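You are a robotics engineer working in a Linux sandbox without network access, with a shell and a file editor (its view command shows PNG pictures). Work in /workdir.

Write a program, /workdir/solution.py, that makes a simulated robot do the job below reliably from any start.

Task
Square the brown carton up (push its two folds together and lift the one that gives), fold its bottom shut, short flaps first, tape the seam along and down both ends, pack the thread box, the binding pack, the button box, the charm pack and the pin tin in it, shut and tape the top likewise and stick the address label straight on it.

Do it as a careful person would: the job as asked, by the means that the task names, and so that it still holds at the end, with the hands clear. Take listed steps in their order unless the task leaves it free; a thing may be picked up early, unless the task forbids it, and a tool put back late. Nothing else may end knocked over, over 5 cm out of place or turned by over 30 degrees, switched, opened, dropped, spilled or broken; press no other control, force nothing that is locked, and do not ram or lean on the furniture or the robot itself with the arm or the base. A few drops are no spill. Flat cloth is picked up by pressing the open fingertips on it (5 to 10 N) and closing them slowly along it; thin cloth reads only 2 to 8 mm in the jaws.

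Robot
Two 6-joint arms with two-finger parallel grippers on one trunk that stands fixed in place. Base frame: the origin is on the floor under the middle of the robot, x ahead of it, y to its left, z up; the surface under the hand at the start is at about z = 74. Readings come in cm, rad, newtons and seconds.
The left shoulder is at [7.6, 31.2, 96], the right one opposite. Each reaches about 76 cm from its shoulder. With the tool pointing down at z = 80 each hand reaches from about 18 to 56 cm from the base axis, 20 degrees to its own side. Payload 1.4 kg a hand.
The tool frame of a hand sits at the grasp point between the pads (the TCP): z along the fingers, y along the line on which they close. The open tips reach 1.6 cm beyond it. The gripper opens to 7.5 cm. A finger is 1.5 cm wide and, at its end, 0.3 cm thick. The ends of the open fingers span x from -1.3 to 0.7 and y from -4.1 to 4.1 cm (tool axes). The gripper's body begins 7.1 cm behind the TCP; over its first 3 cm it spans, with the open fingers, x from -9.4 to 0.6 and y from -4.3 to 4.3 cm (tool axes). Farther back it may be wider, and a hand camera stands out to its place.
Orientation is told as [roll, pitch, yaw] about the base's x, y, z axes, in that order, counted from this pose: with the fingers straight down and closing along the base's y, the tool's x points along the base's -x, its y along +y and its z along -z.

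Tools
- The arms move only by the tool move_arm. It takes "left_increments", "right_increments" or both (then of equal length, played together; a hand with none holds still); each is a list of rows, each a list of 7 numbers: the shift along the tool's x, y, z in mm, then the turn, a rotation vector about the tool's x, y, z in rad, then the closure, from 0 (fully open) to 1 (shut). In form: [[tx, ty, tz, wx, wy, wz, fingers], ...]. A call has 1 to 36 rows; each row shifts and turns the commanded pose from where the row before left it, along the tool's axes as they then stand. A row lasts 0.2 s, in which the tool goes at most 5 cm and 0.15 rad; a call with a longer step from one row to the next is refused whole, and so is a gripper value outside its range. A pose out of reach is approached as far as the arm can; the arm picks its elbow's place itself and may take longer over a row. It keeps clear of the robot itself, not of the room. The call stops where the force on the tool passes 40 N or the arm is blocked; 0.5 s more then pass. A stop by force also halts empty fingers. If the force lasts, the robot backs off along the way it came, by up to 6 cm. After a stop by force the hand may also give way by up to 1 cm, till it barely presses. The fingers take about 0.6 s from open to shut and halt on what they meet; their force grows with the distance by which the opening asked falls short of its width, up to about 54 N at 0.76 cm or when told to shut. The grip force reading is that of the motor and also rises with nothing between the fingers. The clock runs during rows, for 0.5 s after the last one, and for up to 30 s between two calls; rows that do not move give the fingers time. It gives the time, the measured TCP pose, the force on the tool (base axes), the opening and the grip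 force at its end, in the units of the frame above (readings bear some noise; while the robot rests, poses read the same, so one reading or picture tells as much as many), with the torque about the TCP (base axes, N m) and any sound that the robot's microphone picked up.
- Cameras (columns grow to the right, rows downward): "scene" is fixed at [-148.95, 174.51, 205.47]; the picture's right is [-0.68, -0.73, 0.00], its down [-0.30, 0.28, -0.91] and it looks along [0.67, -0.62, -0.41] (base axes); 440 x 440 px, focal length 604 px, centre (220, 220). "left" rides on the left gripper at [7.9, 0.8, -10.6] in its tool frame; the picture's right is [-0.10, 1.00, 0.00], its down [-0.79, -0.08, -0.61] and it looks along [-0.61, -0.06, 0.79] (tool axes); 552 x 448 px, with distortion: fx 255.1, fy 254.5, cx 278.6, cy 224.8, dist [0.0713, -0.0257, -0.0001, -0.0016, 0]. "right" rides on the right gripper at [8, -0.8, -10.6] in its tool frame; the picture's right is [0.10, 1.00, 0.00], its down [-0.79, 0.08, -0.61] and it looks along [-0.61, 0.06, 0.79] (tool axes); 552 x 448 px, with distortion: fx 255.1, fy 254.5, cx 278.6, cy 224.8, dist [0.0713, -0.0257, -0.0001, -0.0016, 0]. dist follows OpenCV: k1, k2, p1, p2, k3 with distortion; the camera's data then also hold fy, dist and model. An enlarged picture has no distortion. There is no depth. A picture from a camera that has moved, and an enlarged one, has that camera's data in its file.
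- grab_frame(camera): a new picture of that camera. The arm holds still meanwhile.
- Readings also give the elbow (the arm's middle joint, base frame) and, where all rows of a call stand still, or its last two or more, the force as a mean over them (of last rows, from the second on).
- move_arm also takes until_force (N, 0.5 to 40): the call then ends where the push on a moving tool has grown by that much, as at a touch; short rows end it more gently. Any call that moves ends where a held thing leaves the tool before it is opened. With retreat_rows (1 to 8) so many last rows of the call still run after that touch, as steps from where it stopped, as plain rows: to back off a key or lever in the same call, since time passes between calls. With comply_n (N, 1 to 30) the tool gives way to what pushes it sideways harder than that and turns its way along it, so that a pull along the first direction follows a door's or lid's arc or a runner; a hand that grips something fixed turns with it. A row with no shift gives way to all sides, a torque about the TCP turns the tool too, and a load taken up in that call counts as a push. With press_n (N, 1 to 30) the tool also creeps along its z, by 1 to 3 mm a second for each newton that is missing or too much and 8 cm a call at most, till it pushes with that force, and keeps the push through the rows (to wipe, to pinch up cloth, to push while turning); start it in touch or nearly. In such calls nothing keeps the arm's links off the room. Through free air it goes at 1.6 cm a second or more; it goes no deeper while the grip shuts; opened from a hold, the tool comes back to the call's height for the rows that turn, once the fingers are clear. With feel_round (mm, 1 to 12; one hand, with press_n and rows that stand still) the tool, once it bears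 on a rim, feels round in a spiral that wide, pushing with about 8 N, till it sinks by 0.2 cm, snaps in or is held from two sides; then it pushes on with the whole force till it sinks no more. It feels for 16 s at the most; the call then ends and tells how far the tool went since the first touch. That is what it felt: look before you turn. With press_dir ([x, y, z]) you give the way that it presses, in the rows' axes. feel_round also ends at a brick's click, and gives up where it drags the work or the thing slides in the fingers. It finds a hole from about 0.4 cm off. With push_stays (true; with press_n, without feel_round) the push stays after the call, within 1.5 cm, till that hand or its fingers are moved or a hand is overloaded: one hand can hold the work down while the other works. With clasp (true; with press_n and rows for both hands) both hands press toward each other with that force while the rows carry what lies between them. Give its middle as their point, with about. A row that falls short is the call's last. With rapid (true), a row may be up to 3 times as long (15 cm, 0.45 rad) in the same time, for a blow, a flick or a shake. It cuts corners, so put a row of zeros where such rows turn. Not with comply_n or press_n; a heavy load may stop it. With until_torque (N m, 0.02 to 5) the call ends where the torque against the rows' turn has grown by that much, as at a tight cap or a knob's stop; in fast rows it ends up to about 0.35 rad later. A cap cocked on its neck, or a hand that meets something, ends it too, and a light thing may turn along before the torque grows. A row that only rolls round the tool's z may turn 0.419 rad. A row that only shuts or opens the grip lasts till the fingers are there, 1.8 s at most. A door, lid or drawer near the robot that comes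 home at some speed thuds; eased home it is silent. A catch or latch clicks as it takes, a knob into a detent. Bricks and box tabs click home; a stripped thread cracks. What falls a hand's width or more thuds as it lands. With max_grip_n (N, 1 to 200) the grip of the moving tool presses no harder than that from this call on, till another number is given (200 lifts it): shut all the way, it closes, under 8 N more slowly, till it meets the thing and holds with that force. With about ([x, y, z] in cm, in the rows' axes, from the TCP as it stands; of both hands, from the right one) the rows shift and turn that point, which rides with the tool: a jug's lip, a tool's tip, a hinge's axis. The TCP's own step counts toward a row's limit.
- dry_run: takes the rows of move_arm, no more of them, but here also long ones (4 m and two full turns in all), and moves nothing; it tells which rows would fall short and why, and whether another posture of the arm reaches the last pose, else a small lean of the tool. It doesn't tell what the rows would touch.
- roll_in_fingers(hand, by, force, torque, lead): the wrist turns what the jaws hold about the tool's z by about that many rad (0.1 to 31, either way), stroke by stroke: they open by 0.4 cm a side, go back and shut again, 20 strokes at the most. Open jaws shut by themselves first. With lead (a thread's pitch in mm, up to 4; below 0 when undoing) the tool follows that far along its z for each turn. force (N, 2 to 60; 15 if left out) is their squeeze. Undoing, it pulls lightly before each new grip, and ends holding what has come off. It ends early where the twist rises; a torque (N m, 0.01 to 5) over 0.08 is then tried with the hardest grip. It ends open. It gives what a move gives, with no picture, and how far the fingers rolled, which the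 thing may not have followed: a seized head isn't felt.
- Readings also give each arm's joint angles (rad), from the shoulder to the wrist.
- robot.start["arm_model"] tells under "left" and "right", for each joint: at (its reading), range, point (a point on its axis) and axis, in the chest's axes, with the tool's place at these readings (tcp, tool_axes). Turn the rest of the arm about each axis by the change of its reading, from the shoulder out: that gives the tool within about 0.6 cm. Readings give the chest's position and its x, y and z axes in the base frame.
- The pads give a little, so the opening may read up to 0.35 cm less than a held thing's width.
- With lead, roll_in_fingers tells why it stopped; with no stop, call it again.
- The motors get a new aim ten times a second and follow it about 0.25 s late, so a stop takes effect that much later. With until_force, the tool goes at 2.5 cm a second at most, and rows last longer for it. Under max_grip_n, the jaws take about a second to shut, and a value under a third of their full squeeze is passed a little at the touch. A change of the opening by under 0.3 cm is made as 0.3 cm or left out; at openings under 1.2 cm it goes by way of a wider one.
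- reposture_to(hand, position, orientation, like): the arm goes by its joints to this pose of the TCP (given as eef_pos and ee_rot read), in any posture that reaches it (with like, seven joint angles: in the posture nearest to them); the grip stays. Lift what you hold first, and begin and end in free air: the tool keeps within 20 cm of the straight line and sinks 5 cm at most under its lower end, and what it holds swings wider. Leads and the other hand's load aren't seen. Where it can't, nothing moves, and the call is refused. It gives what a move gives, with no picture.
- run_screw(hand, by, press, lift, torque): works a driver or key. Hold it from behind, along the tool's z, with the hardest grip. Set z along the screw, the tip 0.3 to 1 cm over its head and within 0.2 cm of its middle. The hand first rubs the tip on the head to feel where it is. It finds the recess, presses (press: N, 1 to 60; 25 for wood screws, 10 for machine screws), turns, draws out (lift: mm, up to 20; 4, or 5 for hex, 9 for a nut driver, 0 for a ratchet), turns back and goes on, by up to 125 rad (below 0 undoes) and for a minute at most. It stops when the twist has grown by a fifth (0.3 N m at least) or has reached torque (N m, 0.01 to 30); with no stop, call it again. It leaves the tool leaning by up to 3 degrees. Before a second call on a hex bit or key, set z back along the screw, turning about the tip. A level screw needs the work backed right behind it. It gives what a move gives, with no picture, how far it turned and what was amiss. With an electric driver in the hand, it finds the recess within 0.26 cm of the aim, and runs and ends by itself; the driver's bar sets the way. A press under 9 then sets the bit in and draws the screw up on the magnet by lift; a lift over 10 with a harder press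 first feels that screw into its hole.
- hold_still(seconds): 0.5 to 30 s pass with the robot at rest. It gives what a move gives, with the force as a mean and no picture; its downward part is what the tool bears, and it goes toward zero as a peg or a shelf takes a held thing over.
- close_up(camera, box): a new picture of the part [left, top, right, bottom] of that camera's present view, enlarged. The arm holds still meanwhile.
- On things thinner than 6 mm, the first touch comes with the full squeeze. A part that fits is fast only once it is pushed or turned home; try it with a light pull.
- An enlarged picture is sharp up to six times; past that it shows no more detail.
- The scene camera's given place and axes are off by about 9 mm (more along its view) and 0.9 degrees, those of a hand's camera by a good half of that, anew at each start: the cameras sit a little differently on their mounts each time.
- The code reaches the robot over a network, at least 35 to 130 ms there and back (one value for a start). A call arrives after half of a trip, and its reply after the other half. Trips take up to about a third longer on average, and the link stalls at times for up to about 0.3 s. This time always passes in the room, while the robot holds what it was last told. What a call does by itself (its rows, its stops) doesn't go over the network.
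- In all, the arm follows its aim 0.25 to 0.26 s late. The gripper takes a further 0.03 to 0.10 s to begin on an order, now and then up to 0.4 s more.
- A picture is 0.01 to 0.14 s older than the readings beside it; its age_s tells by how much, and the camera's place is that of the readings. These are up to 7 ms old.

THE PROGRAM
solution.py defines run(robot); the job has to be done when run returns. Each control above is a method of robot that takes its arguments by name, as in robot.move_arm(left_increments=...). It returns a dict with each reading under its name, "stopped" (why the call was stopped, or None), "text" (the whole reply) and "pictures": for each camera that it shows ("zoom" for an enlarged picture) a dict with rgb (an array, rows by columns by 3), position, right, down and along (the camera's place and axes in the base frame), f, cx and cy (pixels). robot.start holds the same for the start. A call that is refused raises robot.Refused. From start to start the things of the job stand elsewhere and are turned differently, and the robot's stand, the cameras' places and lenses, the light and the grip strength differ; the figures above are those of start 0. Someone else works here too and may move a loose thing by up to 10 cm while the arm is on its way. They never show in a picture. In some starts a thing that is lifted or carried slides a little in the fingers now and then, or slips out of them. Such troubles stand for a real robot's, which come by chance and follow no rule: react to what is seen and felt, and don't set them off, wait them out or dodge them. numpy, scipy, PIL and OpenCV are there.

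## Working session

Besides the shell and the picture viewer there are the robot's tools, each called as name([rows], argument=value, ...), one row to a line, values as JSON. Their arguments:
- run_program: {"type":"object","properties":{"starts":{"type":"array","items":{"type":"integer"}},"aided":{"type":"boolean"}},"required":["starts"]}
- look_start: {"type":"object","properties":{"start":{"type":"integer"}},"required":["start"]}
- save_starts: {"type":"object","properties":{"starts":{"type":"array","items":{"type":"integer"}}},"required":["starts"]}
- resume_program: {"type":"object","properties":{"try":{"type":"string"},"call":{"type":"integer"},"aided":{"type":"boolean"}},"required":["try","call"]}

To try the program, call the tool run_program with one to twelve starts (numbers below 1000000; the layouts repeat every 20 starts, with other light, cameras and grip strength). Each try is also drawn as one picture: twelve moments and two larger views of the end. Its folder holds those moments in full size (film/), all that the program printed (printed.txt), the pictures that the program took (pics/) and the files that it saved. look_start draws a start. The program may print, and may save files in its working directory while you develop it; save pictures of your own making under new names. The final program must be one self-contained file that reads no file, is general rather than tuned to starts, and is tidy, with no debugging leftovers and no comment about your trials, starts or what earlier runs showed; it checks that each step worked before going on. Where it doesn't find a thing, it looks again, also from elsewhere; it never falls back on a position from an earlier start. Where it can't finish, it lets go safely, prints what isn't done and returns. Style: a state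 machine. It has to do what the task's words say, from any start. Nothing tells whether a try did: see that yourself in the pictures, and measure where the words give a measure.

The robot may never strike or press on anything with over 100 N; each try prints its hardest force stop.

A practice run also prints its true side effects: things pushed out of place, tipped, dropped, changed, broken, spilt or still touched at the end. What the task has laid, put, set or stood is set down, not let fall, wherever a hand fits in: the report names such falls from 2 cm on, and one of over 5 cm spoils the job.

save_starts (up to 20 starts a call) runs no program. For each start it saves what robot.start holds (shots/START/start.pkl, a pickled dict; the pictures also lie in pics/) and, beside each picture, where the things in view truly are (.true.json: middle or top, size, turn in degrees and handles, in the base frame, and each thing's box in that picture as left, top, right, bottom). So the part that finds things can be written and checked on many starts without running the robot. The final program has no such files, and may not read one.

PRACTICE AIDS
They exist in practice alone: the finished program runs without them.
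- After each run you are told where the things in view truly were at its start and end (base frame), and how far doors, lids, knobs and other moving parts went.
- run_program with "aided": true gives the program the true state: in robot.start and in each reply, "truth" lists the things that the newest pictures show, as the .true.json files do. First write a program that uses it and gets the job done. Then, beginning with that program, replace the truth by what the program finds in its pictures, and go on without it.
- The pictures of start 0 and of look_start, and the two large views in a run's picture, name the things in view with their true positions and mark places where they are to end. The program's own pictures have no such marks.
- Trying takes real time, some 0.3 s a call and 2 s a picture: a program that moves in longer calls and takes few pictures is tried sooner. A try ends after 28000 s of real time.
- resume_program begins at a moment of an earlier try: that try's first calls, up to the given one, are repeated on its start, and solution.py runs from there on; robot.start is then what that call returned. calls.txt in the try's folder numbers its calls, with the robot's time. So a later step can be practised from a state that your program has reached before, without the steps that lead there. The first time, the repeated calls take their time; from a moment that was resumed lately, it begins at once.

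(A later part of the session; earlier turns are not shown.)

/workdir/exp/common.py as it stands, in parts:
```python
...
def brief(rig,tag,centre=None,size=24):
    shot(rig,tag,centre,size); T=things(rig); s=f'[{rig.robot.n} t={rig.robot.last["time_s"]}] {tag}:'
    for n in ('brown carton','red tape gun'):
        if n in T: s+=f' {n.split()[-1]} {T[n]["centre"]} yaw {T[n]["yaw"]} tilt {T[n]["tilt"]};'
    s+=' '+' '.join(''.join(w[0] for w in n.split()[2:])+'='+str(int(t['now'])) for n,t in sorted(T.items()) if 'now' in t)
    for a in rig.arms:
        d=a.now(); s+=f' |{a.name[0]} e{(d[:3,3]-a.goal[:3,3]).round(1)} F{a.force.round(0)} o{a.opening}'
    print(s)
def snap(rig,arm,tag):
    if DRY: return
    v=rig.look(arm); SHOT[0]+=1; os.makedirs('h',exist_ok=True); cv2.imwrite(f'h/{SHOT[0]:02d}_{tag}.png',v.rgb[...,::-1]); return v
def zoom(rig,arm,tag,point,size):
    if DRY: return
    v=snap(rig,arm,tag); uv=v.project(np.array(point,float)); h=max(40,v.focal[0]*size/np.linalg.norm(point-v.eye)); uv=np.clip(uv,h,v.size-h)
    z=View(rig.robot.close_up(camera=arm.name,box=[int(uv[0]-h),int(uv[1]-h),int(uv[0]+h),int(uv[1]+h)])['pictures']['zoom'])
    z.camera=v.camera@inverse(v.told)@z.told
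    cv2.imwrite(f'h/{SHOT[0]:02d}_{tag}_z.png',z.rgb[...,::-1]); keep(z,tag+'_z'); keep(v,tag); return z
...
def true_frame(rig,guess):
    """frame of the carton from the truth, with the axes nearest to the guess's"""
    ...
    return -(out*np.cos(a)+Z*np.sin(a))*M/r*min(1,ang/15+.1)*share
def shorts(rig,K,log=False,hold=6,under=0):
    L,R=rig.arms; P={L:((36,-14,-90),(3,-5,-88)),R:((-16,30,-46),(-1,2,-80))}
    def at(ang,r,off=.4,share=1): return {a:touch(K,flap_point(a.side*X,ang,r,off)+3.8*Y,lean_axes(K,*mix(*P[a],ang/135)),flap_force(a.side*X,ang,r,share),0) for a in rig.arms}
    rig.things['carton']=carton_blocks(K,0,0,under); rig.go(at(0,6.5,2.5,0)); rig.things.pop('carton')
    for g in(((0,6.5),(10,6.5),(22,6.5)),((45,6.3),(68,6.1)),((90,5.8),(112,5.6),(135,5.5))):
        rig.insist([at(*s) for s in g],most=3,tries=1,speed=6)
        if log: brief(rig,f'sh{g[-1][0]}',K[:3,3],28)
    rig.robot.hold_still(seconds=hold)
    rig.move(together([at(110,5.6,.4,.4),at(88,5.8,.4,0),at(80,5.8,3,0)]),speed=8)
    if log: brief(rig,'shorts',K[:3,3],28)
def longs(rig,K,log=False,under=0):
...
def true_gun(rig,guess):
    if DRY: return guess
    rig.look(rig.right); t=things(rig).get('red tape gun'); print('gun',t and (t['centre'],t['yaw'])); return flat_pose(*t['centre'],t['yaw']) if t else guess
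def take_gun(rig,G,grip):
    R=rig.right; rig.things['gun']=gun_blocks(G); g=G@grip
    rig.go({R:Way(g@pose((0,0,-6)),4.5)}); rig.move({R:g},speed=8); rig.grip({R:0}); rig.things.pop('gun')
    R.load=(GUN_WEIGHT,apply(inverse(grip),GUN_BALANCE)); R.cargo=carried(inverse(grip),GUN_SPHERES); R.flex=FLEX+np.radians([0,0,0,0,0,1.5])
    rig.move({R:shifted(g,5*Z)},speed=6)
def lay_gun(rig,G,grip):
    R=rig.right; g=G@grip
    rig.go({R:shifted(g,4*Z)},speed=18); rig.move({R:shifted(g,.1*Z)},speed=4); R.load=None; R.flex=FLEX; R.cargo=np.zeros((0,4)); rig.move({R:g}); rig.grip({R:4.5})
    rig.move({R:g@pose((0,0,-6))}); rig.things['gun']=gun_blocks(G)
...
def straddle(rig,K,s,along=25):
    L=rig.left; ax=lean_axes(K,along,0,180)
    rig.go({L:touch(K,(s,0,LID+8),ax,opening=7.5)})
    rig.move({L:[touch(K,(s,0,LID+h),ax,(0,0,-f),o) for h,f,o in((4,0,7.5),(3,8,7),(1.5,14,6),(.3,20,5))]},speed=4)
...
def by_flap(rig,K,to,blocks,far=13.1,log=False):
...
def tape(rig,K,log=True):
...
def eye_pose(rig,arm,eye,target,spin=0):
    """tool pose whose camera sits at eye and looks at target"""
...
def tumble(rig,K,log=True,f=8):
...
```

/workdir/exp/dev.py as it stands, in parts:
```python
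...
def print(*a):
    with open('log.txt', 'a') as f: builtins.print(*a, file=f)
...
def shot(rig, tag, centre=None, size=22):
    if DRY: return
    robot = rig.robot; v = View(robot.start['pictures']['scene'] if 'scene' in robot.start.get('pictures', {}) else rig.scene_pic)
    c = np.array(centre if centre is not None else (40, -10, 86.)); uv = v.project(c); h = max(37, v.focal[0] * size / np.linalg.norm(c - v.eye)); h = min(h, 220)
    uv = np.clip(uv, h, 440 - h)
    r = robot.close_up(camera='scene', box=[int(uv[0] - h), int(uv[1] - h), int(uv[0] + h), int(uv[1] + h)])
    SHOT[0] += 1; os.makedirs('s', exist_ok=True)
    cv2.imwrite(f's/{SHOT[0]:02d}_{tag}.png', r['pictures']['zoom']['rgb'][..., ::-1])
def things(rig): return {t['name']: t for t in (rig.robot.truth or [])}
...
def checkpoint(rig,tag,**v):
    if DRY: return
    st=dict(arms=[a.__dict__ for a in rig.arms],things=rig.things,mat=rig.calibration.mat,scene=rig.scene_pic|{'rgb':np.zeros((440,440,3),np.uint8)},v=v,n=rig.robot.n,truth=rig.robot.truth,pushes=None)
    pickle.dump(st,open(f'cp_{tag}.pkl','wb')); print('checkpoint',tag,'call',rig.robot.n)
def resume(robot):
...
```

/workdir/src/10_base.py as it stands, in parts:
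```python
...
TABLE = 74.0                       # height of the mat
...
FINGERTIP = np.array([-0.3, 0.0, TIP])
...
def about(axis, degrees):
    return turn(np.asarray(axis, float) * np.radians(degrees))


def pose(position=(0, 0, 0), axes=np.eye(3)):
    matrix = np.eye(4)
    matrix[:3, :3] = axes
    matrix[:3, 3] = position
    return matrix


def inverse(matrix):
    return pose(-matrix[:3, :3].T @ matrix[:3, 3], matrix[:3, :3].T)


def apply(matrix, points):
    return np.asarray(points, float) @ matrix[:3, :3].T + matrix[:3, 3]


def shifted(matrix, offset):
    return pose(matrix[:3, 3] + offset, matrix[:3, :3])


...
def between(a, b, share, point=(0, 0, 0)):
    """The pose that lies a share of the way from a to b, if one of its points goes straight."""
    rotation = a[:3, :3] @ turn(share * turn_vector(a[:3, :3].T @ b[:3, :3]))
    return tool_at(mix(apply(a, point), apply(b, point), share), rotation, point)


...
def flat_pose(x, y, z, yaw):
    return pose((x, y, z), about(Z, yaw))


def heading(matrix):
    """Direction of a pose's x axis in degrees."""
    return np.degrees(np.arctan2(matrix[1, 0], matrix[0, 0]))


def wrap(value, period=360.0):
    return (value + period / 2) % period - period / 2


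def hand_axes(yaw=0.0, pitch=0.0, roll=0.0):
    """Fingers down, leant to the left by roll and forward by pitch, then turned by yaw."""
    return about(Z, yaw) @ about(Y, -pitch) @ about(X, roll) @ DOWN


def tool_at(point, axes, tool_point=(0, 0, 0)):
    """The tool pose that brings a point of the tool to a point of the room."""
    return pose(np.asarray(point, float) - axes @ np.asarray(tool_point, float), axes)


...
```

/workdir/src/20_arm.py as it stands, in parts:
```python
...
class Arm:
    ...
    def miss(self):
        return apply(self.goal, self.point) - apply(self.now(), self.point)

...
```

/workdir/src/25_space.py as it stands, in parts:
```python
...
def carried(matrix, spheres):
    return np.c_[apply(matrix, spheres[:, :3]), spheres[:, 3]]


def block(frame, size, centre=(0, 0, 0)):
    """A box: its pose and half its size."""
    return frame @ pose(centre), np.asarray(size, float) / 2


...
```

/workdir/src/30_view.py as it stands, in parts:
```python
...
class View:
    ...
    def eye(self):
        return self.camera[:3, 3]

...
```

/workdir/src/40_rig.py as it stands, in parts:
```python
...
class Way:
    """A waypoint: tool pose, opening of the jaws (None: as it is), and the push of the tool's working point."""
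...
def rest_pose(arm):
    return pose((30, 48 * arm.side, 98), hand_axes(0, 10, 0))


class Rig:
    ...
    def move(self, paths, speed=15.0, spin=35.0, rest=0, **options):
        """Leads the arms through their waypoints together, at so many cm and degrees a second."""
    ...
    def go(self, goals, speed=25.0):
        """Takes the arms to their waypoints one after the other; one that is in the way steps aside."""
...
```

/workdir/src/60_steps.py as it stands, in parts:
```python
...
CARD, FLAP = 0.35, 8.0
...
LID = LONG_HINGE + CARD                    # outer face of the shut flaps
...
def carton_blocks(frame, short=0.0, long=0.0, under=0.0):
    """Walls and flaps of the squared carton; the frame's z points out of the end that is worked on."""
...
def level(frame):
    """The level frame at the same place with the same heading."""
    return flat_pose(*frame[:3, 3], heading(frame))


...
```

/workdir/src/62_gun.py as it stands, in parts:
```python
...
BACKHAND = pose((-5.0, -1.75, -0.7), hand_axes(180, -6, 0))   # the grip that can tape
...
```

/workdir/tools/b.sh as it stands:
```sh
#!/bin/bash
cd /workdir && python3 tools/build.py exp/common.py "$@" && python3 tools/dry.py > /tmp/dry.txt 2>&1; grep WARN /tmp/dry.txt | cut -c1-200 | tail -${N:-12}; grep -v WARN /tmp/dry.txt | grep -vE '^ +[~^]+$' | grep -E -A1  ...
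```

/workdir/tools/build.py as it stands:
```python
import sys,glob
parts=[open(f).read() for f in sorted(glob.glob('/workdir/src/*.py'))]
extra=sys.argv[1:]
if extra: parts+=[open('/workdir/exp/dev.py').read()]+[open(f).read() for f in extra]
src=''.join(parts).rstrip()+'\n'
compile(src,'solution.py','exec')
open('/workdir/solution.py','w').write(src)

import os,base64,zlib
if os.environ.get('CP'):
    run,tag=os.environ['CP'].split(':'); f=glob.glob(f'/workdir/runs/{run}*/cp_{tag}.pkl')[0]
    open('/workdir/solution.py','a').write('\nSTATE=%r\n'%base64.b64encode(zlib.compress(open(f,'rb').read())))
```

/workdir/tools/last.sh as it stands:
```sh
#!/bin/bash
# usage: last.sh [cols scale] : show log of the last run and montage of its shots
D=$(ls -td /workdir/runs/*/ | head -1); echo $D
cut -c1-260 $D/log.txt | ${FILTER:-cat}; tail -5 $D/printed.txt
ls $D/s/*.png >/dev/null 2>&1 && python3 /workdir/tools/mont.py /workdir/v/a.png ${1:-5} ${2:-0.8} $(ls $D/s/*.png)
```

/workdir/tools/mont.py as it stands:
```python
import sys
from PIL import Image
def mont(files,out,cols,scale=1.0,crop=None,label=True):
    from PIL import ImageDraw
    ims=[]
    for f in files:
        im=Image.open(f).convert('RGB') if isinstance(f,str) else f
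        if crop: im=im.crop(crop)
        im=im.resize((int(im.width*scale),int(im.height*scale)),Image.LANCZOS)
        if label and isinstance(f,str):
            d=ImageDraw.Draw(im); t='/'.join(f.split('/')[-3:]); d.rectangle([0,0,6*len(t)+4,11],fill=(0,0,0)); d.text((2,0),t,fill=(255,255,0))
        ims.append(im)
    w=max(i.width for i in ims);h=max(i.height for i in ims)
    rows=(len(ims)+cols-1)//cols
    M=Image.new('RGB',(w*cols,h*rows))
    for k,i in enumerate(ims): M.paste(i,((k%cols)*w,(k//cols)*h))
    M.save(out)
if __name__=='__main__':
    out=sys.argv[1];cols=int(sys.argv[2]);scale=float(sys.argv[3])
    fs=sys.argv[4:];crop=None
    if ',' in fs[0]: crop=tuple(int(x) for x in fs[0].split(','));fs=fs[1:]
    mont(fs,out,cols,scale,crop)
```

```bash
cd /workdir; cat >> exp/common.py <<'E'
TOPS=(42.8,-7.2,150)
GOODS={'thread box':((9.2,5,3.1),(1.6,3.4,0),3.3,15),'binding pack':((9.5,4.5,2),(1.5,-3.4,0),3.4,16),'button box':((6.8,4.2,2.6),(-7.3,3.4,0),-.8,33),'charm pack':((5.6,5.6,2.4),(-7,-3.2,0),-.5,33),'pin tin':((5.4,5.4,2.3),(-6.7,-3.2,2.4),0,33)}
NOM={'thread box':(56,25),'binding pack':(47,25),'button box':(38,26),'charm pack':(53,14.3),'pin tin':(41,14.5)}
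def pack(rig,K,log=True):
    L=rig.left; rig.things['items']=[block(np.eye(4),(26,20,.6),(47,20.5,74.3))]
    I={n:flat_pose(*NOM[n],74.6+GOODS[n][0][2]/2,-90) for n in GOODS}
    for n in GOODS: rig.things[n]=[block(I[n],GOODS[n][0])]
    for n,(size,slot,ahead,pitch) in GOODS.items():
        grip=tool_at((ahead,0,.45-size[2]/2+.45*np.sin(np.radians(pitch))),hand_axes(0,pitch,0),FINGERTIP); F=I[n]
        lean=0 if F[0,3]<50 else 8
        g=F@pose(axes=about(X,lean))@grip; g=shifted(g,Z*3.9*np.sin(np.radians(lean))*.6)
        rig.go({L:Way(shifted(g,7*Z),7.5)}); rig.things.pop(n); rig.move({L:g},speed=7); rig.grip({L:0},max_grip_n=30); print(n,'opening',L.opening,rig.robot.last.get('left_grasp_force'))
        half=np.array(size)/2; L.cargo=carried(inverse(grip),np.array([(a*(half[0]-1),b*(half[1]-1),1-half[2],1) for a in(-1,0,1) for b in(-1,1)]))
        rig.move({L:shifted(g,6*Z)},speed=8); print('   lifted F',L.force)
        def over(s,z,p): return pose((*apply(K,(s,0,0))[:2],z),K[:3,:3]@hand_axes(180,p,0))
        rig.go({L:over(-4,98.5,42)})
        roll=13*np.sign(slot[1]); floor=TABLE+2*CARD-K[2,3]
        end=K@pose((slot[0],slot[1],floor+slot[2]+half[2]+half[1]*np.sin(np.radians(13))),about(X,roll)@about(Z,180))@grip
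        low=shifted(end,2.8*Z+K[:3,:3]@((0,-.5*slot[1],0)))
        way=[over(-4.5,91,34),over(-4.3,85,29),between(over(-4.3,82,29),low,.6),shifted(end,2*Z),end]
        rig.move({L:way},speed=8,spin=25,rest=1)
        if log: print('   end miss',L.miss(),L.force)
        w=size[1]+1; rig.grip({L:w}); L.cargo=np.zeros((0,4))
        rig.move({L:[shifted(end,3*Z),Way(way[2],min(w,5.5)),Way(way[1],3),way[0],over(-4,98.5,42)]},speed=10,spin=25)
        if log: snap(rig,L,n.split()[0]); T=things(rig); print('   ',{m.split()[0]:(apply(inverse(K),T[m]['centre']).round(1).tolist(),round(wrap(T[m]['yaw']-heading(K),180)),T[m]['tilt']) for m in GOODS if m in T and T[m]['centre'][1]<8}, T.get('brown carton',{}).get('centre'))
E
python3 - <<'E'
s=open('/workdir/src/40_rig.py').read()
print(s.count('rest=3, **options'))
E
cat > exp/e23.py <<'E'
def run(robot):
    rig,v=resume(robot); L,R=rig.arms; K=v['K']
    K=tumble(rig,K,False); print(K); B=carton_blocks(K,0,0,90); rig.things['carton']=B; rig.go({R:rest_pose(R)}); checkpoint(rig,'lying',K=K)
    K=level(by_flap(rig,K,flat_pose(*TOPS[:2],79.45,TOPS[2]),B,5.45,True)); brief(rig,'up',K[:3,3],28); print(K[:3,3],heading(K)); rig.things['carton']=carton_blocks(K,0,0,90); checkpoint(rig,'open',K=K)
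    pack(rig,K); checkpoint(rig,'packed',K=K)
E
CP=040:taped tools/b.sh exp/e23.py; grep 'no way' /tmp/dry/log.txt
```

```text
1
WARN [('run', 1093), ('pack', 1075)] {'left items': 0.2}
WARN [('run', 1093), ('pack', 1084)] {'left carton': 0.4}
WARN [('pack', 1086), ('grip', 705)] {'left carton': 0.4}
WARN [('run', 1093), ('pack', 1075)] {'left items': 0.4}
WARN [('pack', 1075), ('grip', 705)] {'left items': 0.4}
WARN [('run', 1093), ('pack', 1084)] {'left carton': 0.4}
WARN [('pack', 1086), ('grip', 705)] {'left carton': 0.4}
WARN [('run', 1093), ('pack', 1075)] {'left items': 0.3}
WARN [('pack', 1075), ('grip', 705)] {'left items': 0.3}
WARN [('run', 1093), ('pack', 1075)] {'left items': 0.1}
WARN [('run', 1093), ('pack', 1075)] {'left items': 0.3}
WARN [('pack', 1075), ('grip', 705)] {'left items': 0.3}
dry ok, t=187
```

resume_program(try="040_start16", call=165, aided=true)

```text
start 16: the program ran to its end; ended at 518 s after 70 calls; force stops 0; side effects: pin tin was let fall 3 cm into its place; picture: runs/044_start16/film.png
truly, at the start (base frame, cm): brown carton middle [39.5, -8.5, 74.2], turned -90.0 degrees; thread box middle [56.0, 25.0, 76.1], turned -90.0 degrees; brown carton inside top [35.0, -8.5, 82.3], turned -90.0 degrees; binding pack middle [47.0, 25.0, 75.6], turned -90.0 degrees; button box middle [38.0, 26.0, 75.9], turned -90.0 degrees; charm pack middle [53.0, 14.3, 75.8], turned -90.0 degrees; pin tin middle [41.0, 14.5, 75.7], turned -90.0 degrees; address label middle [59.9, -31.0, 81.5], turned -90.0 degrees; brown carton front bottom flap middle [30.4, -8.5, 74.2], turned to 0.0 degrees (shut 90.0, open 0.0); brown carton left bottom flap middle [30.8, -5.0, 74.8], turned to 0.0 degrees (shut 90.0, open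 0.0); brown carton left wall middle [39.5, -5.0, 74.8], turned to 2.0 degrees (shut 90.0, open 0.0); brown carton back bottom flap middle [30.4, -24.5, 75.1], turned to 0.0 degrees (shut 90.0, open 0.0); order board middle [47.0, 20.5, 74.3], turned -90.0 degrees; brown carton back wall middle [39.5, -24.5, 75.1], turned to 178.0 degrees (shut 90.0, open 0.0); brown carton right bottom flap middle [30.8, -28.0, 74.5], turned to -0.0 degrees (shut 90.0, open 0.0); brown carton right wall middle [39.5, -28.0, 74.5], turned to 2.0 degrees (shut 90.0, open 0.0)
truly, at the end (base frame, cm): brown carton middle [45.7, 0.3, 79.2], turned -30.0 degrees; button box middle [47.0, -13.9, 76.0], turned -28.0 degrees; address label middle [59.9, -31.0, 81.5], turned -90.0 degrees; brown carton right top flap middle [51.9, -12.7, 88.0], turned to -0.0 degrees (shut 90.0, open 0.0); brown carton back top flap middle [37.9, -14.0, 88.4], turned to 1.1 degrees (shut 90.0, open 0.0); brown carton front top flap middle [45.7, 0.4, 88.4], turned to -0.6 degrees (shut 90.0, open 0.0); brown carton left top flap middle [31.5, -1.0, 88.0], turned to -1.5 degrees (shut 90.0, open 0.0); brown carton right wall middle [51.9, -12.7, 79.2], turned to 88.6 degrees (shut 90.0, open 0.0); brown carton back wall middle [37.8, -14.1, 79.2], turned to 91.4 degrees (shut 90.0, open 0.0); brown carton right bottom flap middle [48.3, -10.7, 74.6], turned to 89.8 degrees (shut 90.0, open 0.0); red tape gun middle [37.9, -54.9, 76.9], turned 40.0 degrees; brown carton back bottom flap middle [39.9, -10.5, 74.2], turned to 90.0 degrees (shut 90.0, open 0.0); brown carton left wall middle [31.6, -1.1, 79.2], turned to 88.6 degrees (shut 90.0, open 0.0); label feeder middle [62.5, -31.0, 77.7], turned -90.0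 degrees; carton leaflet middle [78.0, 0.0, 87.3], turned -90.0 degrees; order board middle [47.0, 20.5, 74.3], turned -90.0 degrees
truly, parts that move: brown carton front bottom flap turns from 90 (shut) to 0 (open) degrees: 0 at the start, 0 to 90.2 on the way, 90.1 at the end; brown carton left bottom flap turns from 90 (shut) to 0 (open) degrees: 0 at the start, 0 to 89.9 on the way, 89.9 at the end; brown carton left wall turns from 90 (shut) to 0 (open) degrees: 2 at the start, 2 to 88.6 on the way, 88.6 at the end; brown carton back bottom flap turns from 90 (shut) to 0 (open) degrees: 0 at the start, 0 to 90.3 on the way, 90 at the end; brown carton back wall turns from 90 (shut) to 0 (open) degrees: 178 at the start, 91.4 to 178 on the way, 91.4 at the end; brown carton right bottom flap turns from 90 (shut) to 0 (open) degrees: -0 at the start, -0 to 89.9 on the way, 89.8 at the end; brown carton right wall turns from 90 (shut) to 0 (open) degrees: 2 at the start, 2 to 88.6 on the way, 88.6 at the end; brown carton front top flap turns from 90 (shut) to 0 (open) degrees: 0.5 at the start, -2.6 to 0.5 on the way, -0.6 at the end
```

```bash
cd /workdir; tools/last.sh 4 0.8; D=$(ls -td runs/*/ | head -1); python3 tools/mont.py v/a.png 4 0.62 $(ls $D/s/*.png | tail -5 | head -3) $D/h/*.png
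```

```text
/workdir/runs/044_start16/
[[-0.   -0.   -1.   39.8 ]
 [ 1.   -0.   -0.   -8.6 ]
 [ 0.   -1.    0.   82.33]
 [ 0.    0.    0.    1.  ]]
checkpoint lying call 176
[180 t=365.1] around: carton [39.8, -8.6, 90.5] yaw -90.0 tilt 180; btf=1 bw=91 fbf=90 ftf=0 lbf=89 ltf=0 lw=88 rtf=0 rw=88 |l e[-0.1  0.2  0. ] F[-2.  2.  1.] o4.01 |r e[ 0.1 -0.   0.1] F[ 0.  0. -0.] o0.0
[183 t=369.7] pinched: carton [45.1, -8.7, 91.3] yaw -91.0 tilt 161; btf=1 bw=91 fbf=90 ftf=-2 lbf=89 ltf=0 lw=88 rtf=0 rw=88 |l e[-0.1  0.1 -0.3] F[-0.  0. -1.] o0.27 |r e[ 0.1 -0.   0.1] F[ 1. -0.  0.] o0.0
[185 t=375.6] hang: carton [46.4, -0.2, 82.2] yaw -30.0 tilt 93; bbf=90 btf=1 bw=91 fbf=90 ftf=-2 ltf=0 lw=88 rtf=0 rw=88 |l e[-0.1  0.   0.1] F[-1.  1. -1.] o0.27 |r e[ 0.1 -0.   0.1] F[ 0. -0. -0.] o0.0
[190 t=379.9] up: carton [46.7, -0.1, 79.2] yaw -30.0 tilt 90; gun [37.9, -54.9, 76.9] yaw 40.0 tilt 0; bbf=90 btf=1 bw=91 fbf=90 ftf=0 ltf=0 lw=88 rtf=0 |l e[-0.1  0.2 -0.3] F[-2.  2. -2.] o0.0 |r e[ 0.1 -0.   0.1] F[ 0.  0. -0.] o0.0
[42.61 -7.18 79.2 ] 150.0
checkpoint open call 190
thread box opening 5.13 29.0
   lifted F [ 2.8  0.4 -1.2]
   end miss [-0.32 -0.14 -0.53] [-5.5  6.   1.9]
    {} [45.7, 0.5, 79.2]
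binding pack opening 4.39 29.0
   lifted F [-0.4  0.  -0.6]
   end miss [ 0.18  0.03 -0.28] [ 0.7 -0.3  0.3]
    {} [45.4, 0.6, 79.2]
button box opening 4.08 28.3
   lifted F [ 1.6  1.1 -1.4]
   end miss [-0.18 -0.25 -0.23] [ 2.3 -0.8  0.1]
    {'button': ([-7.1, 3.2, -3.2], 3, 0)} [45.6, 0.7, 79.2]
charm pack opening 0.0 38.9
   lifted F [-0.3 -0.4 -1.2]
   end miss [ 0.32  0.02 -0.15] [-1.8  0.8 -0.1]
    {'button': ([-7.2, 3.6, -3.2], 2, 0)} [45.7, 0.3, 79.2]
pin tin opening 5.27 26.5
   lifted F [-0.8  0.1 -1.5]
   end miss [ 0.18 -0.02 -0.13] [ 0.9  0.1 -0.7]
    {'button': ([-7.2, 3.6, -3.2], 2, 0)} [45.7, 0.3, 79.2]
checkpoint packed call 235
```

View /workdir/v/a.png

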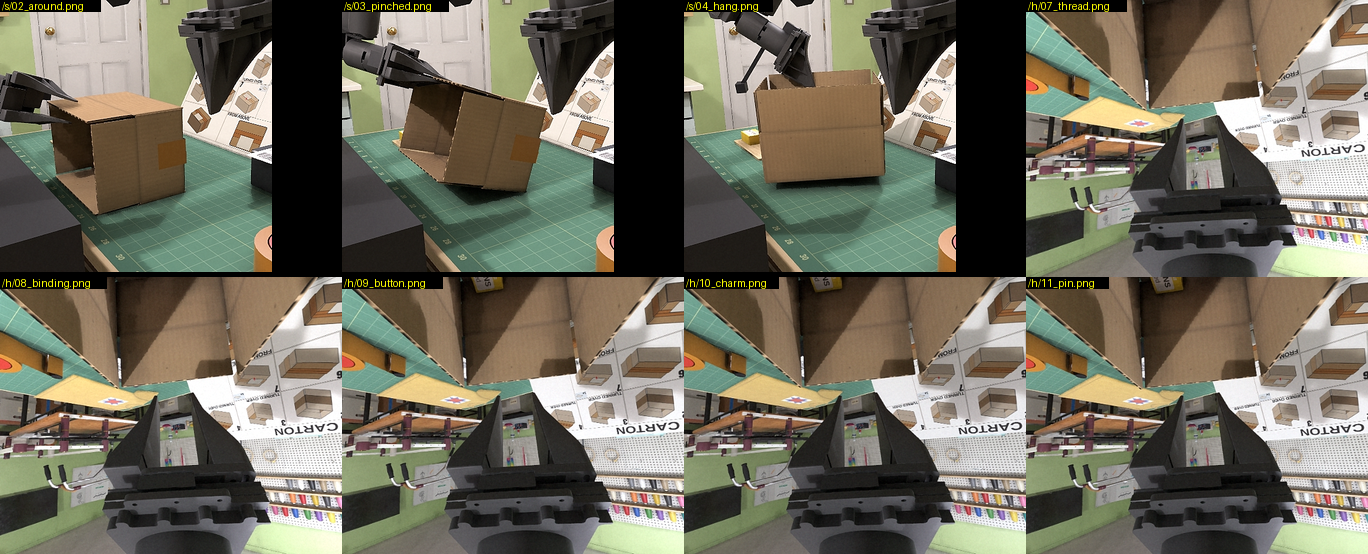

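View /workdir/runs/044_start16/film.png

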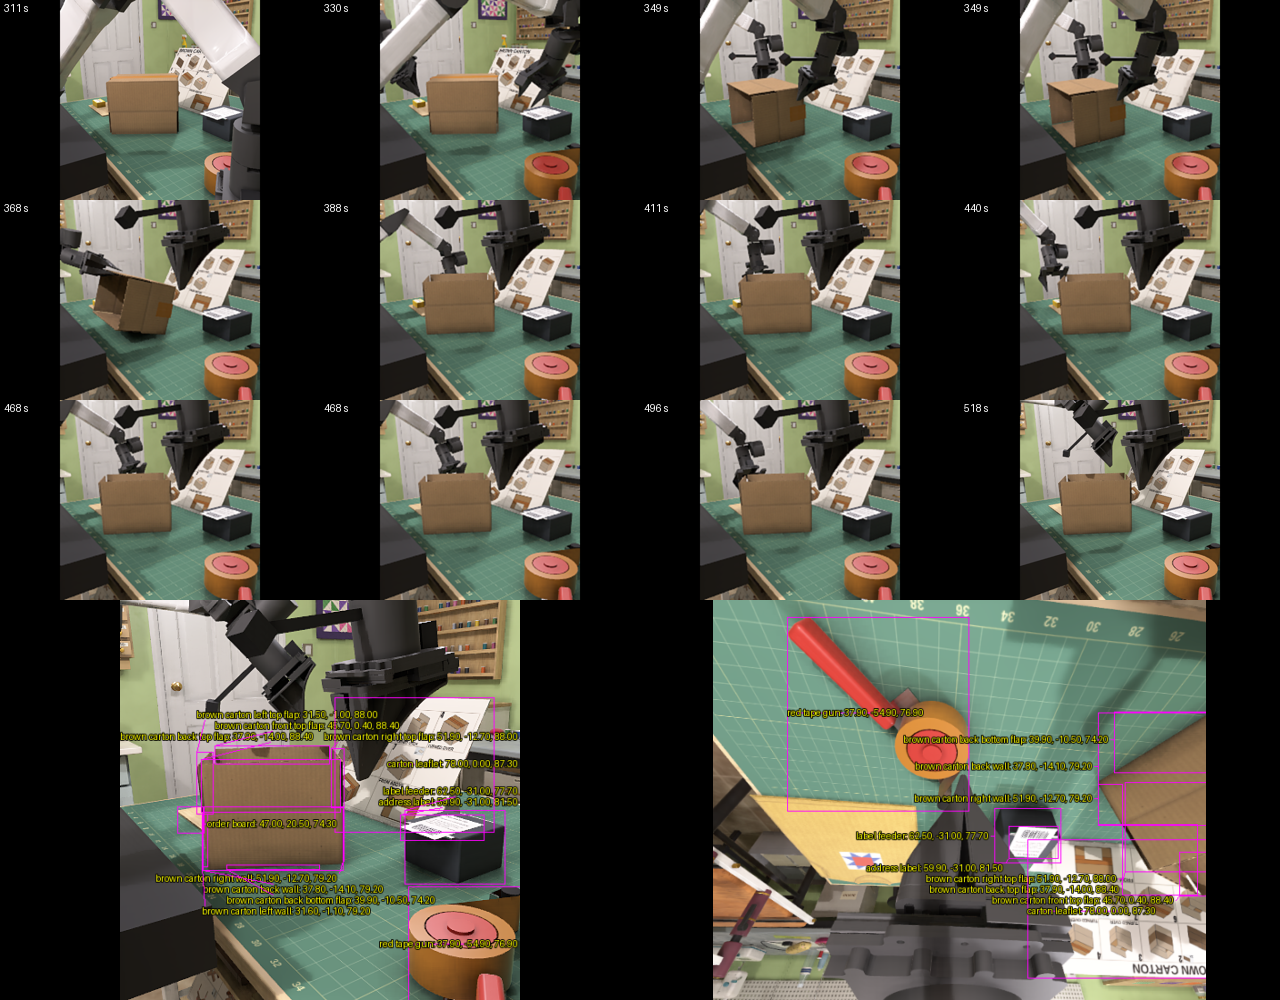

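```bash
cd /workdir; sed -i 's/^LID = LONG_HINGE + CARD .*/LID = LONG_HINGE + CARD                    # outer face of the shut flaps, with a little to spare/' src/60_steps.py; cat > exp/e24.py <<'E'
def run(robot):
    rig,v=resume(robot); L,R=rig.arms; K=v['K']
    rig.go({L:Way(eye_pose(rig,L,(36,22,104),(47,18,74)),7.5)}); snap(rig,L,'board'); print({n:(t['centre'],t['yaw']) for n,t in things(rig).items() if 'carton' not in n})
    rig.go({R:Way(eye_pose(rig,R,apply(K,(3,2,30)),apply(K,(0,0,-5))),7.5)}); snap(rig,R,'inside'); print({n:(t['centre'],t['yaw'],t['tilt']) for n,t in things(rig).items() if 'carton ' not in n})
E
CP=044:packed tools/b.sh exp/e24.py; cat /tmp/dry/log.txt
```

```text
dry ok, t=12
eye 6.673976628823205
{'button box': ([47.0, -13.9, 76.0], -28.0), 'address label': ([59.9, -31.0, 81.5], -90.0), 'red tape gun': ([37.9, -54.9, 76.9], 40.0), 'label feeder': ([62.5, -31.0, 77.7], -90.0)}
eye 2.4453381503277223
{'brown carton': ([45.7, 0.3, 79.2], -30.0, 90), 'button box': ([47.0, -13.9, 76.0], -28.0, 0), 'address label': ([59.9, -31.0, 81.5], -90.0, 0), 'red tape gun': ([37.9, -54.9, 76.9], 40.0, 0), 'label feeder': ([62.5, -31.0, 77.7], -90.0, 0)}
```

resume_program(try="044_start16", call=235, aided=true)

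```text
start 16: the program ran to its end; ended at 532 s after 4 calls; force stops 0; side effects: pin tin was let fall 3 cm into its place; picture: runs/045_start16/film.png
truly, at the start (base frame, cm): brown carton middle [39.5, -8.5, 74.2], turned -90.0 degrees; thread box middle [56.0, 25.0, 76.1], turned -90.0 degrees; brown carton inside top [35.0, -8.5, 82.3], turned -90.0 degrees; binding pack middle [47.0, 25.0, 75.6], turned -90.0 degrees; button box middle [38.0, 26.0, 75.9], turned -90.0 degrees; charm pack middle [53.0, 14.3, 75.8], turned -90.0 degrees; pin tin middle [41.0, 14.5, 75.7], turned -90.0 degrees; address label middle [59.9, -31.0, 81.5], turned -90.0 degrees; brown carton front bottom flap middle [30.4, -8.5, 74.2], turned to 0.0 degrees (shut 90.0, open 0.0); brown carton left bottom flap middle [30.8, -5.0, 74.8], turned to 0.0 degrees (shut 90.0, open 0.0); brown carton left wall middle [39.5, -5.0, 74.8], turned to 2.0 degrees (shut 90.0, open 0.0); brown carton back bottom flap middle [30.4, -24.5, 75.1], turned to 0.0 degrees (shut 90.0, open 0.0); order board middle [47.0, 20.5, 74.3], turned -90.0 degrees; brown carton back wall middle [39.5, -24.5, 75.1], turned to 178.0 degrees (shut 90.0, open 0.0); brown carton right bottom flap middle [30.8, -28.0, 74.5], turned to -0.0 degrees (shut 90.0, open 0.0); brown carton right wall middle [39.5, -28.0, 74.5], turned to 2.0 degrees (shut 90.0, open 0.0)
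truly, at the end (base frame, cm): brown carton middle [45.7, 0.3, 79.2], turned -30.0 degrees; thread box middle [39.1, -9.4, 76.1], turned -31.0 degrees; brown carton inside top [41.6, -6.8, 74.8], turned -30.0 degrees; binding pack middle [42.4, -3.5, 75.7], turned -33.0 degrees; button box middle [47.0, -13.9, 76.0], turned -28.0 degrees; charm pack middle [55.1, 20.5, 75.8], turned -90.0 degrees; pin tin middle [49.1, -7.7, 75.9], turned -31.0 degrees; address label middle [59.9, -31.0, 81.5], turned -90.0 degrees; brown carton left top flap middle [31.5, -1.0, 88.0], turned to -1.5 degrees (shut 90.0, open 0.0); brown carton back top flap middle [37.9, -14.0, 88.4], turned to 1.1 degrees (shut 90.0, open 0.0); brown carton front top flap middle [45.7, 0.4, 88.4], turned to -0.6 degrees (shut 90.0, open 0.0); brown carton left wall middle [31.6, -1.1, 79.2], turned to 88.6 degrees (shut 90.0, open 0.0); order board middle [47.0, 20.5, 74.3], turned -90.0 degrees; brown carton right top flap middle [51.9, -12.7, 88.0], turned to -0.0 degrees (shut 90.0, open 0.0); brown carton back wall middle [37.8, -14.1, 79.2], turned to 91.4 degrees (shut 90.0, open 0.0); brown carton left bottom flap middle [35.2, -3.0, 74.6], turned to 89.8 degrees (shut 90.0, open 0.0)
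truly, parts that move: brown carton front bottom flap turns from 90 (shut) to 0 (open) degrees: 0 at the start, 0 to 90.2 on the way, 90.1 at the end; brown carton left bottom flap turns from 90 (shut) to 0 (open) degrees: 0 at the start, 0 to 89.8 on the way, 89.8 at the end; brown carton left wall turns from 90 (shut) to 0 (open) degrees: 2 at the start, 2 to 88.6 on the way, 88.6 at the end; brown carton back bottom flap turns from 90 (shut) to 0 (open) degrees: 0 at the start, 0 to 90.3 on the way, 90 at the end; brown carton back wall turns from 90 (shut) to 0 (open) degrees: 178 at the start, 91.4 to 178 on the way, 91.4 at the end; brown carton right bottom flap turns from 90 (shut) to 0 (open) degrees: -0 at the start, -0 to 89.8 on the way, 89.8 at the end; brown carton right wall turns from 90 (shut) to 0 (open) degrees: 2 at the start, 2 to 88.6 on the way, 88.6 at the end; brown carton front top flap turns from 90 (shut) to 0 (open) degrees: 0.5 at the start, -2.6 to 0.5 on the way, -0.6 at the end
```

```bash
cd /workdir; D=$(ls -td runs/*/ | head -1); cat $D/log.txt; python3 tools/mont.py v/a.png 2 1.0 $D/h/*.png
```

```text
eye 6.673976628823205
{'button box': ([47.0, -13.9, 76.0], -28.0), 'charm pack': ([55.1, 20.5, 75.8], -90.0), 'address label': ([59.9, -31.0, 81.5], -90.0), 'order board': ([47.0, 20.5, 74.3], -90.0), 'red tape gun': ([37.9, -54.9, 76.9], 40.0), 'label feeder': ([62.5, -31.0, 77.7], -90.0)}
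eye 2.4453381503277223
{'brown carton': ([45.7, 0.3, 79.2], -30.0, 90), 'thread box': ([39.1, -9.4, 76.1], -31.0, 3), 'binding pack': ([42.4, -3.5, 75.7], -33.0, 0), 'button box': ([47.0, -13.9, 76.0], -28.0, 0), 'charm pack': ([55.1, 20.5, 75.8], -90.0, 0), 'pin tin': ([49.1, -7.7, 75.9], -31.0, 0), 'address label': ([59.9, -31.0, 81.5], -90.0, 0), 'order board': ([47.0, 20.5, 74.3], -90.0, 0)}
```

View /workdir/v/a.png

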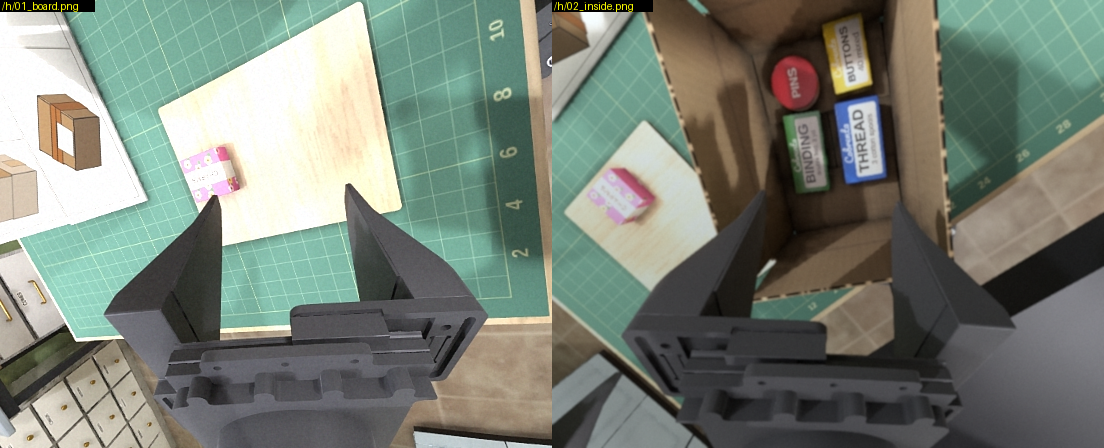

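```bash
cd /workdir
python3 - <<'E'
s=open('exp/common.py').read()
s=s.replace("def shorts(rig,K,log=False,hold=6,under=0):","def shorts(rig,K,log=False,hold=6,under=0,most=135):")
s=s.replace("((90,5.8),(112,5.6),(135,5.5))","((90,5.8),(108,5.6),(most,5.5))")
open('exp/common.py','w').write(s)
E
cat > exp/e25.py <<'E'
def run(robot):
    rig,v=resume(robot); L,R=rig.arms; shot(rig,'a'); K=level(true_frame(rig,v['K'])); 
    for n in GOODS: rig.things.pop(n,0)
    shorts(rig,K,True,under=90,most=122); K=level(true_frame(rig,K)); print(K[:3,3],heading(K)); longs(rig,K,True,90)
    K=level(true_frame(rig,K)); print(K[:3,3],heading(K)); rig.things['carton']=carton_blocks(K,90,50,90); take_gun(rig,true_gun(rig,PARK),BACKHAND)
    straddle(rig,K,6,30); rig.things['carton']=carton_blocks(K,90,90,90); brief(rig,'straddle',K[:3,3],28)
    K=level(true_frame(rig,K)); tape(rig,K); K=level(true_frame(rig,K)); rig.things['carton']=carton_blocks(K,90,90,90)
    rig.go({L:rest_pose(L)}); lay_gun(rig,PARK,BACKHAND); checkpoint(rig,'closed',K=K)
    rig.go({L:Way(eye_pose(rig,L,apply(K,(24,-5,20)),apply(K,(11,0,2))),0)}); zoom(rig,L,'near',apply(K,(12,0,2)),9); rig.go({L:rest_pose(L)})
    rig.go({R:Way(eye_pose(rig,R,apply(K,(-20,10,20)),apply(K,(-11,0,2))),0)}); zoom(rig,R,'far',apply(K,(-12,0,2)),9)
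E
CP=044:packed tools/b.sh exp/e25.py; grep 'no way' /tmp/dry/log.txt
```

```text
WARN [('take_gun', 974), ('grip', 705)] {'right gun': -1.2}
dry ok, t=222
```

resume_program(try="044_start16", call=235, aided=true)

```text
start 16: the program crashed; ended at 633 s after 67 calls; force stops 0; side effects: kit gun is still touched; picture: runs/046_start16/film.png
truly, at the start (base frame, cm): brown carton middle [39.5, -8.5, 74.2], turned -90.0 degrees; thread box middle [56.0, 25.0, 76.1], turned -90.0 degrees; brown carton inside top [35.0, -8.5, 82.3], turned -90.0 degrees; binding pack middle [47.0, 25.0, 75.6], turned -90.0 degrees; button box middle [38.0, 26.0, 75.9], turned -90.0 degrees; charm pack middle [53.0, 14.3, 75.8], turned -90.0 degrees; pin tin middle [41.0, 14.5, 75.7], turned -90.0 degrees; address label middle [59.9, -31.0, 81.5], turned -90.0 degrees; brown carton front bottom flap middle [30.4, -8.5, 74.2], turned to 0.0 degrees (shut 90.0, open 0.0); brown carton left bottom flap middle [30.8, -5.0, 74.8], turned to 0.0 degrees (shut 90.0, open 0.0); brown carton left wall middle [39.5, -5.0, 74.8], turned to 2.0 degrees (shut 90.0, open 0.0); brown carton back bottom flap middle [30.4, -24.5, 75.1], turned to 0.0 degrees (shut 90.0, open 0.0); order board middle [47.0, 20.5, 74.3], turned -90.0 degrees; brown carton back wall middle [39.5, -24.5, 75.1], turned to 178.0 degrees (shut 90.0, open 0.0); brown carton right bottom flap middle [30.8, -28.0, 74.5], turned to -0.0 degrees (shut 90.0, open 0.0); brown carton right wall middle [39.5, -28.0, 74.5], turned to 2.0 degrees (shut 90.0, open 0.0)
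truly, at the end (base frame, cm): brown carton middle [38.4, -6.8, 79.2], turned 6.0 degrees; button box middle [47.8, -17.6, 76.0], turned 7.0 degrees; address label middle [59.9, -31.0, 81.5], turned -90.0 degrees; red tape gun middle [38.0, -54.6, 81.5], turned 40.0 degrees; brown carton front top flap middle [38.4, -6.8, 88.4], turned to 1.1 degrees (shut 90.0, open 0.0); brown carton left wall middle [27.7, -16.1, 79.2], turned to 89.1 degrees (shut 90.0, open 0.0); brown carton left top flap middle [31.6, -15.6, 84.9], turned to 76.5 degrees (shut 90.0, open 0.0); order board middle [47.0, 20.5, 74.3], turned -90.0 degrees; brown carton right bottom flap middle [46.9, -14.2, 74.5], turned to 89.7 degrees (shut 90.0, open 0.0); brown carton back bottom flap middle [39.9, -19.0, 74.2], turned to 90.0 degrees (shut 90.0, open 0.0); brown carton right top flap middle [47.8, -14.1, 86.5], turned to 50.6 degrees (shut 90.0, open 0.0); brown carton right wall middle [51.0, -13.8, 79.2], turned to 89.1 degrees (shut 90.0, open 0.0); brown carton back wall middle [40.3, -23.0, 79.2], turned to 90.9 degrees (shut 90.0, open 0.0); brown carton back top flap middle [40.3, -22.9, 88.4], turned to 1.3 degrees (shut 90.0, open 0.0); block frame middle [44.5, 6.5, 46.5], turned -90.0 degrees; label feeder middle [62.5, -31.0, 77.7], turned -90.0 degrees
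truly, parts that move: brown carton front bottom flap turns from 90 (shut) to 0 (open) degrees: 0 at the start, 0 to 0 on the way, 0 at the end; brown carton left bottom flap turns from 90 (shut) to 0 (open) degrees: 0 at the start, 0 to 0 on the way, 0 at the end; brown carton left wall turns from 90 (shut) to 0 (open) degrees: 2 at the start, 2 to 89.1 on the way, 89.1 at the end; brown carton back bottom flap turns from 90 (shut) to 0 (open) degrees: 0 at the start, 0 to 90 on the way, 90 at the end; brown carton back wall turns from 90 (shut) to 0 (open) degrees: 178 at the start, 90.9 to 178 on the way, 90.9 at the end; brown carton right bottom flap turns from 90 (shut) to 0 (open) degrees: -0 at the start, -0 to 89.8 on the way, 89.7 at the end; brown carton right wall turns from 90 (shut) to 0 (open) degrees: 2 at the start, 2 to 89.1 on the way, 89.1 at the end; brown carton right top flap turns from 90 (shut) to 0 (open) degrees: -0 at the start, -0 to 87.5 on the way, 50.6 at the end
Traceback (most recent call last):
  File "solution.py", line 1095, in run
    K=level(true_frame(rig,K)); tape(rig,K); K=level(true_frame(rig,K)); rig.things['carton']=carton_blocks(K,90,90,90)
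                                ~~~~^^^^^^^
  File "solution.py", line 1019, in tape
    if 'carton' in rig.things: rig.go({R:roll(K,-E-2.5,LID-6.5,96)},speed=15); rig.things.pop('carton'); checkpoint(rig,'before',K=K)
                               ~~~~~~^^^^^^^^^^^^^^^^^^^^^^^^^^^^^^^^^^^^^^^^
  File "solution.py", line 700, in go
    raise Trouble("no free way for the %s hand" % next(iter(waiting)).name)
<run_path>.Trouble: no free way for the right hand
```

```bash
cd /workdir; FILTER="grep -v rip" tools/last.sh 5 0.6 | cut -c1-230; D=$(ls -td runs/*/ | head -1); python3 tools/mont.py v/a.png 5 0.62 $(ls $D/s/*.png | tail -13) $D/h/*_z.png
```

```text
/workdir/runs/046_start16/
[242 t=531.4] sh22: carton [45.3, 0.6, 79.2] yaw -31.0 tilt 90; gun [37.9, -54.9, 76.9] yaw 40.0 tilt 0; bbf=90 btf=1 bw=91 ftf=0 ltf=21 lw=88 rbf=89 rtf=16 rw=88 |l e[ 0.   0.2 -0. ] F[-6.  4.  0.] o0.0 |r e[ 0.1 -0.4 -0.3] F[ 1.
[245 t=534.0] sh68: carton [45.3, 0.6, 79.2] yaw -31.0 tilt 90; gun [37.9, -54.9, 76.9] yaw 40.0 tilt 0; bbf=90 btf=0 bw=91 ftf=0 ltf=71 lw=88 rbf=89 rtf=62 rw=88 |l e[ 0.2 -0.  -0.2] F[-3.  3.  3.] o0.0 |r e[-0.1 -0.3  0.2] F[-1.
[249 t=537.4] sh122: carton [45.3, 0.6, 79.2] yaw -31.0 tilt 90; gun [37.9, -54.9, 76.9] yaw 40.0 tilt 0; bbf=90 btf=9 bw=91 ftf=0 ltf=127 lw=88 rbf=89 rtf=87 rw=88 |l e[-0.4  0.2 -0.1] F[ 2. -2.  2.] o0.0 |r e[ 0.  -0.2  2.8] F[-
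[252 t=546.5] shorts: carton [45.2, 0.6, 79.2] yaw -31.0 tilt 90; gun [37.9, -54.9, 76.9] yaw 40.0 tilt 0; bbf=90 btf=1 bw=91 ftf=0 ltf=77 lw=88 rbf=89 rtf=55 rw=88 |l e[-0.1  0.  -0.2] F[ 1. -2.  0.] o0.0 |r e[ 0.2 -0.1 -0.5] F[-
[40.99 -6.41 79.2 ] 149.0
[273 t=583.3] longs: carton [45.3, -2.8, 79.2] yaw -37.0 tilt 90; bbf=90 btf=1 bw=91 ftf=1 ltf=76 lw=88 rbf=89 rtf=50 rw=88 |l e[ 0.3  0.2 -0.7] F[ 1. -0. -2.] o0.0 |r e[-0.2 -0.2 -0.5] F[-1. -0.  0.] o0.0
[294 t=611.1] longs: carton [49.0, 1.3, 79.2] yaw -35.0 tilt 90; bbf=90 btf=1 bw=90 ftf=1 ltf=76 lw=89 rbf=89 rtf=50 rw=89 |l e[ 0.4  0.9 -0.3] F[-1.  2. -0.] o0.0 |r e[-0.  -0.3 -0.2] F[-1.  0. -1.] o0.0
[44.31 -5.4  79.2 ] 145.0
gun None
[302 t=632.5] straddle: carton [38.4, -6.8, 79.2] yaw 6.0 tilt 90; gun [38.0, -54.6, 81.5] yaw 40.0 tilt 1; bbf=90 btf=1 bw=90 ftf=1 ltf=76 lw=89 rbf=89 rtf=50 rw=89 |l e[-6.9  6.4 -7.8] F[ 1. -2. -1.] o5.03 |r e[-0.1 -0.  -0.2] F
   no way right from ({'feeder': 12.0, 'items': 57.5, 'carton': 28.8, 'room': 5.0}, 37.1) to ({'feeder': 18.0, 'items': 5.6, 'carton': 1.0, 'room': 2.9}, 8.8)
    if 'carton' in rig.things: rig.go({R:roll(K,-E-2.5,LID-6.5,96)},speed=15); rig.things.pop('carton'); checkpoint(rig,'before',K=K)
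                               ~~~~~~^^^^^^^^^^^^^^^^^^^^^^^^^^^^^^^^^^^^^^^^
  File "solution.py", line 700, in go
    raise Trouble("no free way for the %s hand" % next(iter(waiting)).name)
<run_path>.Trouble: no free way for the right handTraceback (most recent call last):
  File "/workdir/tools/mont.py", line 22, in <module>
    mont(fs,out,cols,scale,crop)
    ~~~~^^^^^^^^^^^^^^^^^^^^^^^^
  File "/workdir/tools/mont.py", line 7, in mont
    im=Image.open(f).convert('RGB') if isinstance(f,str) else f
       ~~~~~~~~~~^^^
    fp = builtins.open(filename, "rb")
FileNotFoundError: [Errno 2] No such file or directory: 'runs/046_start16//h/*_z.png'
```

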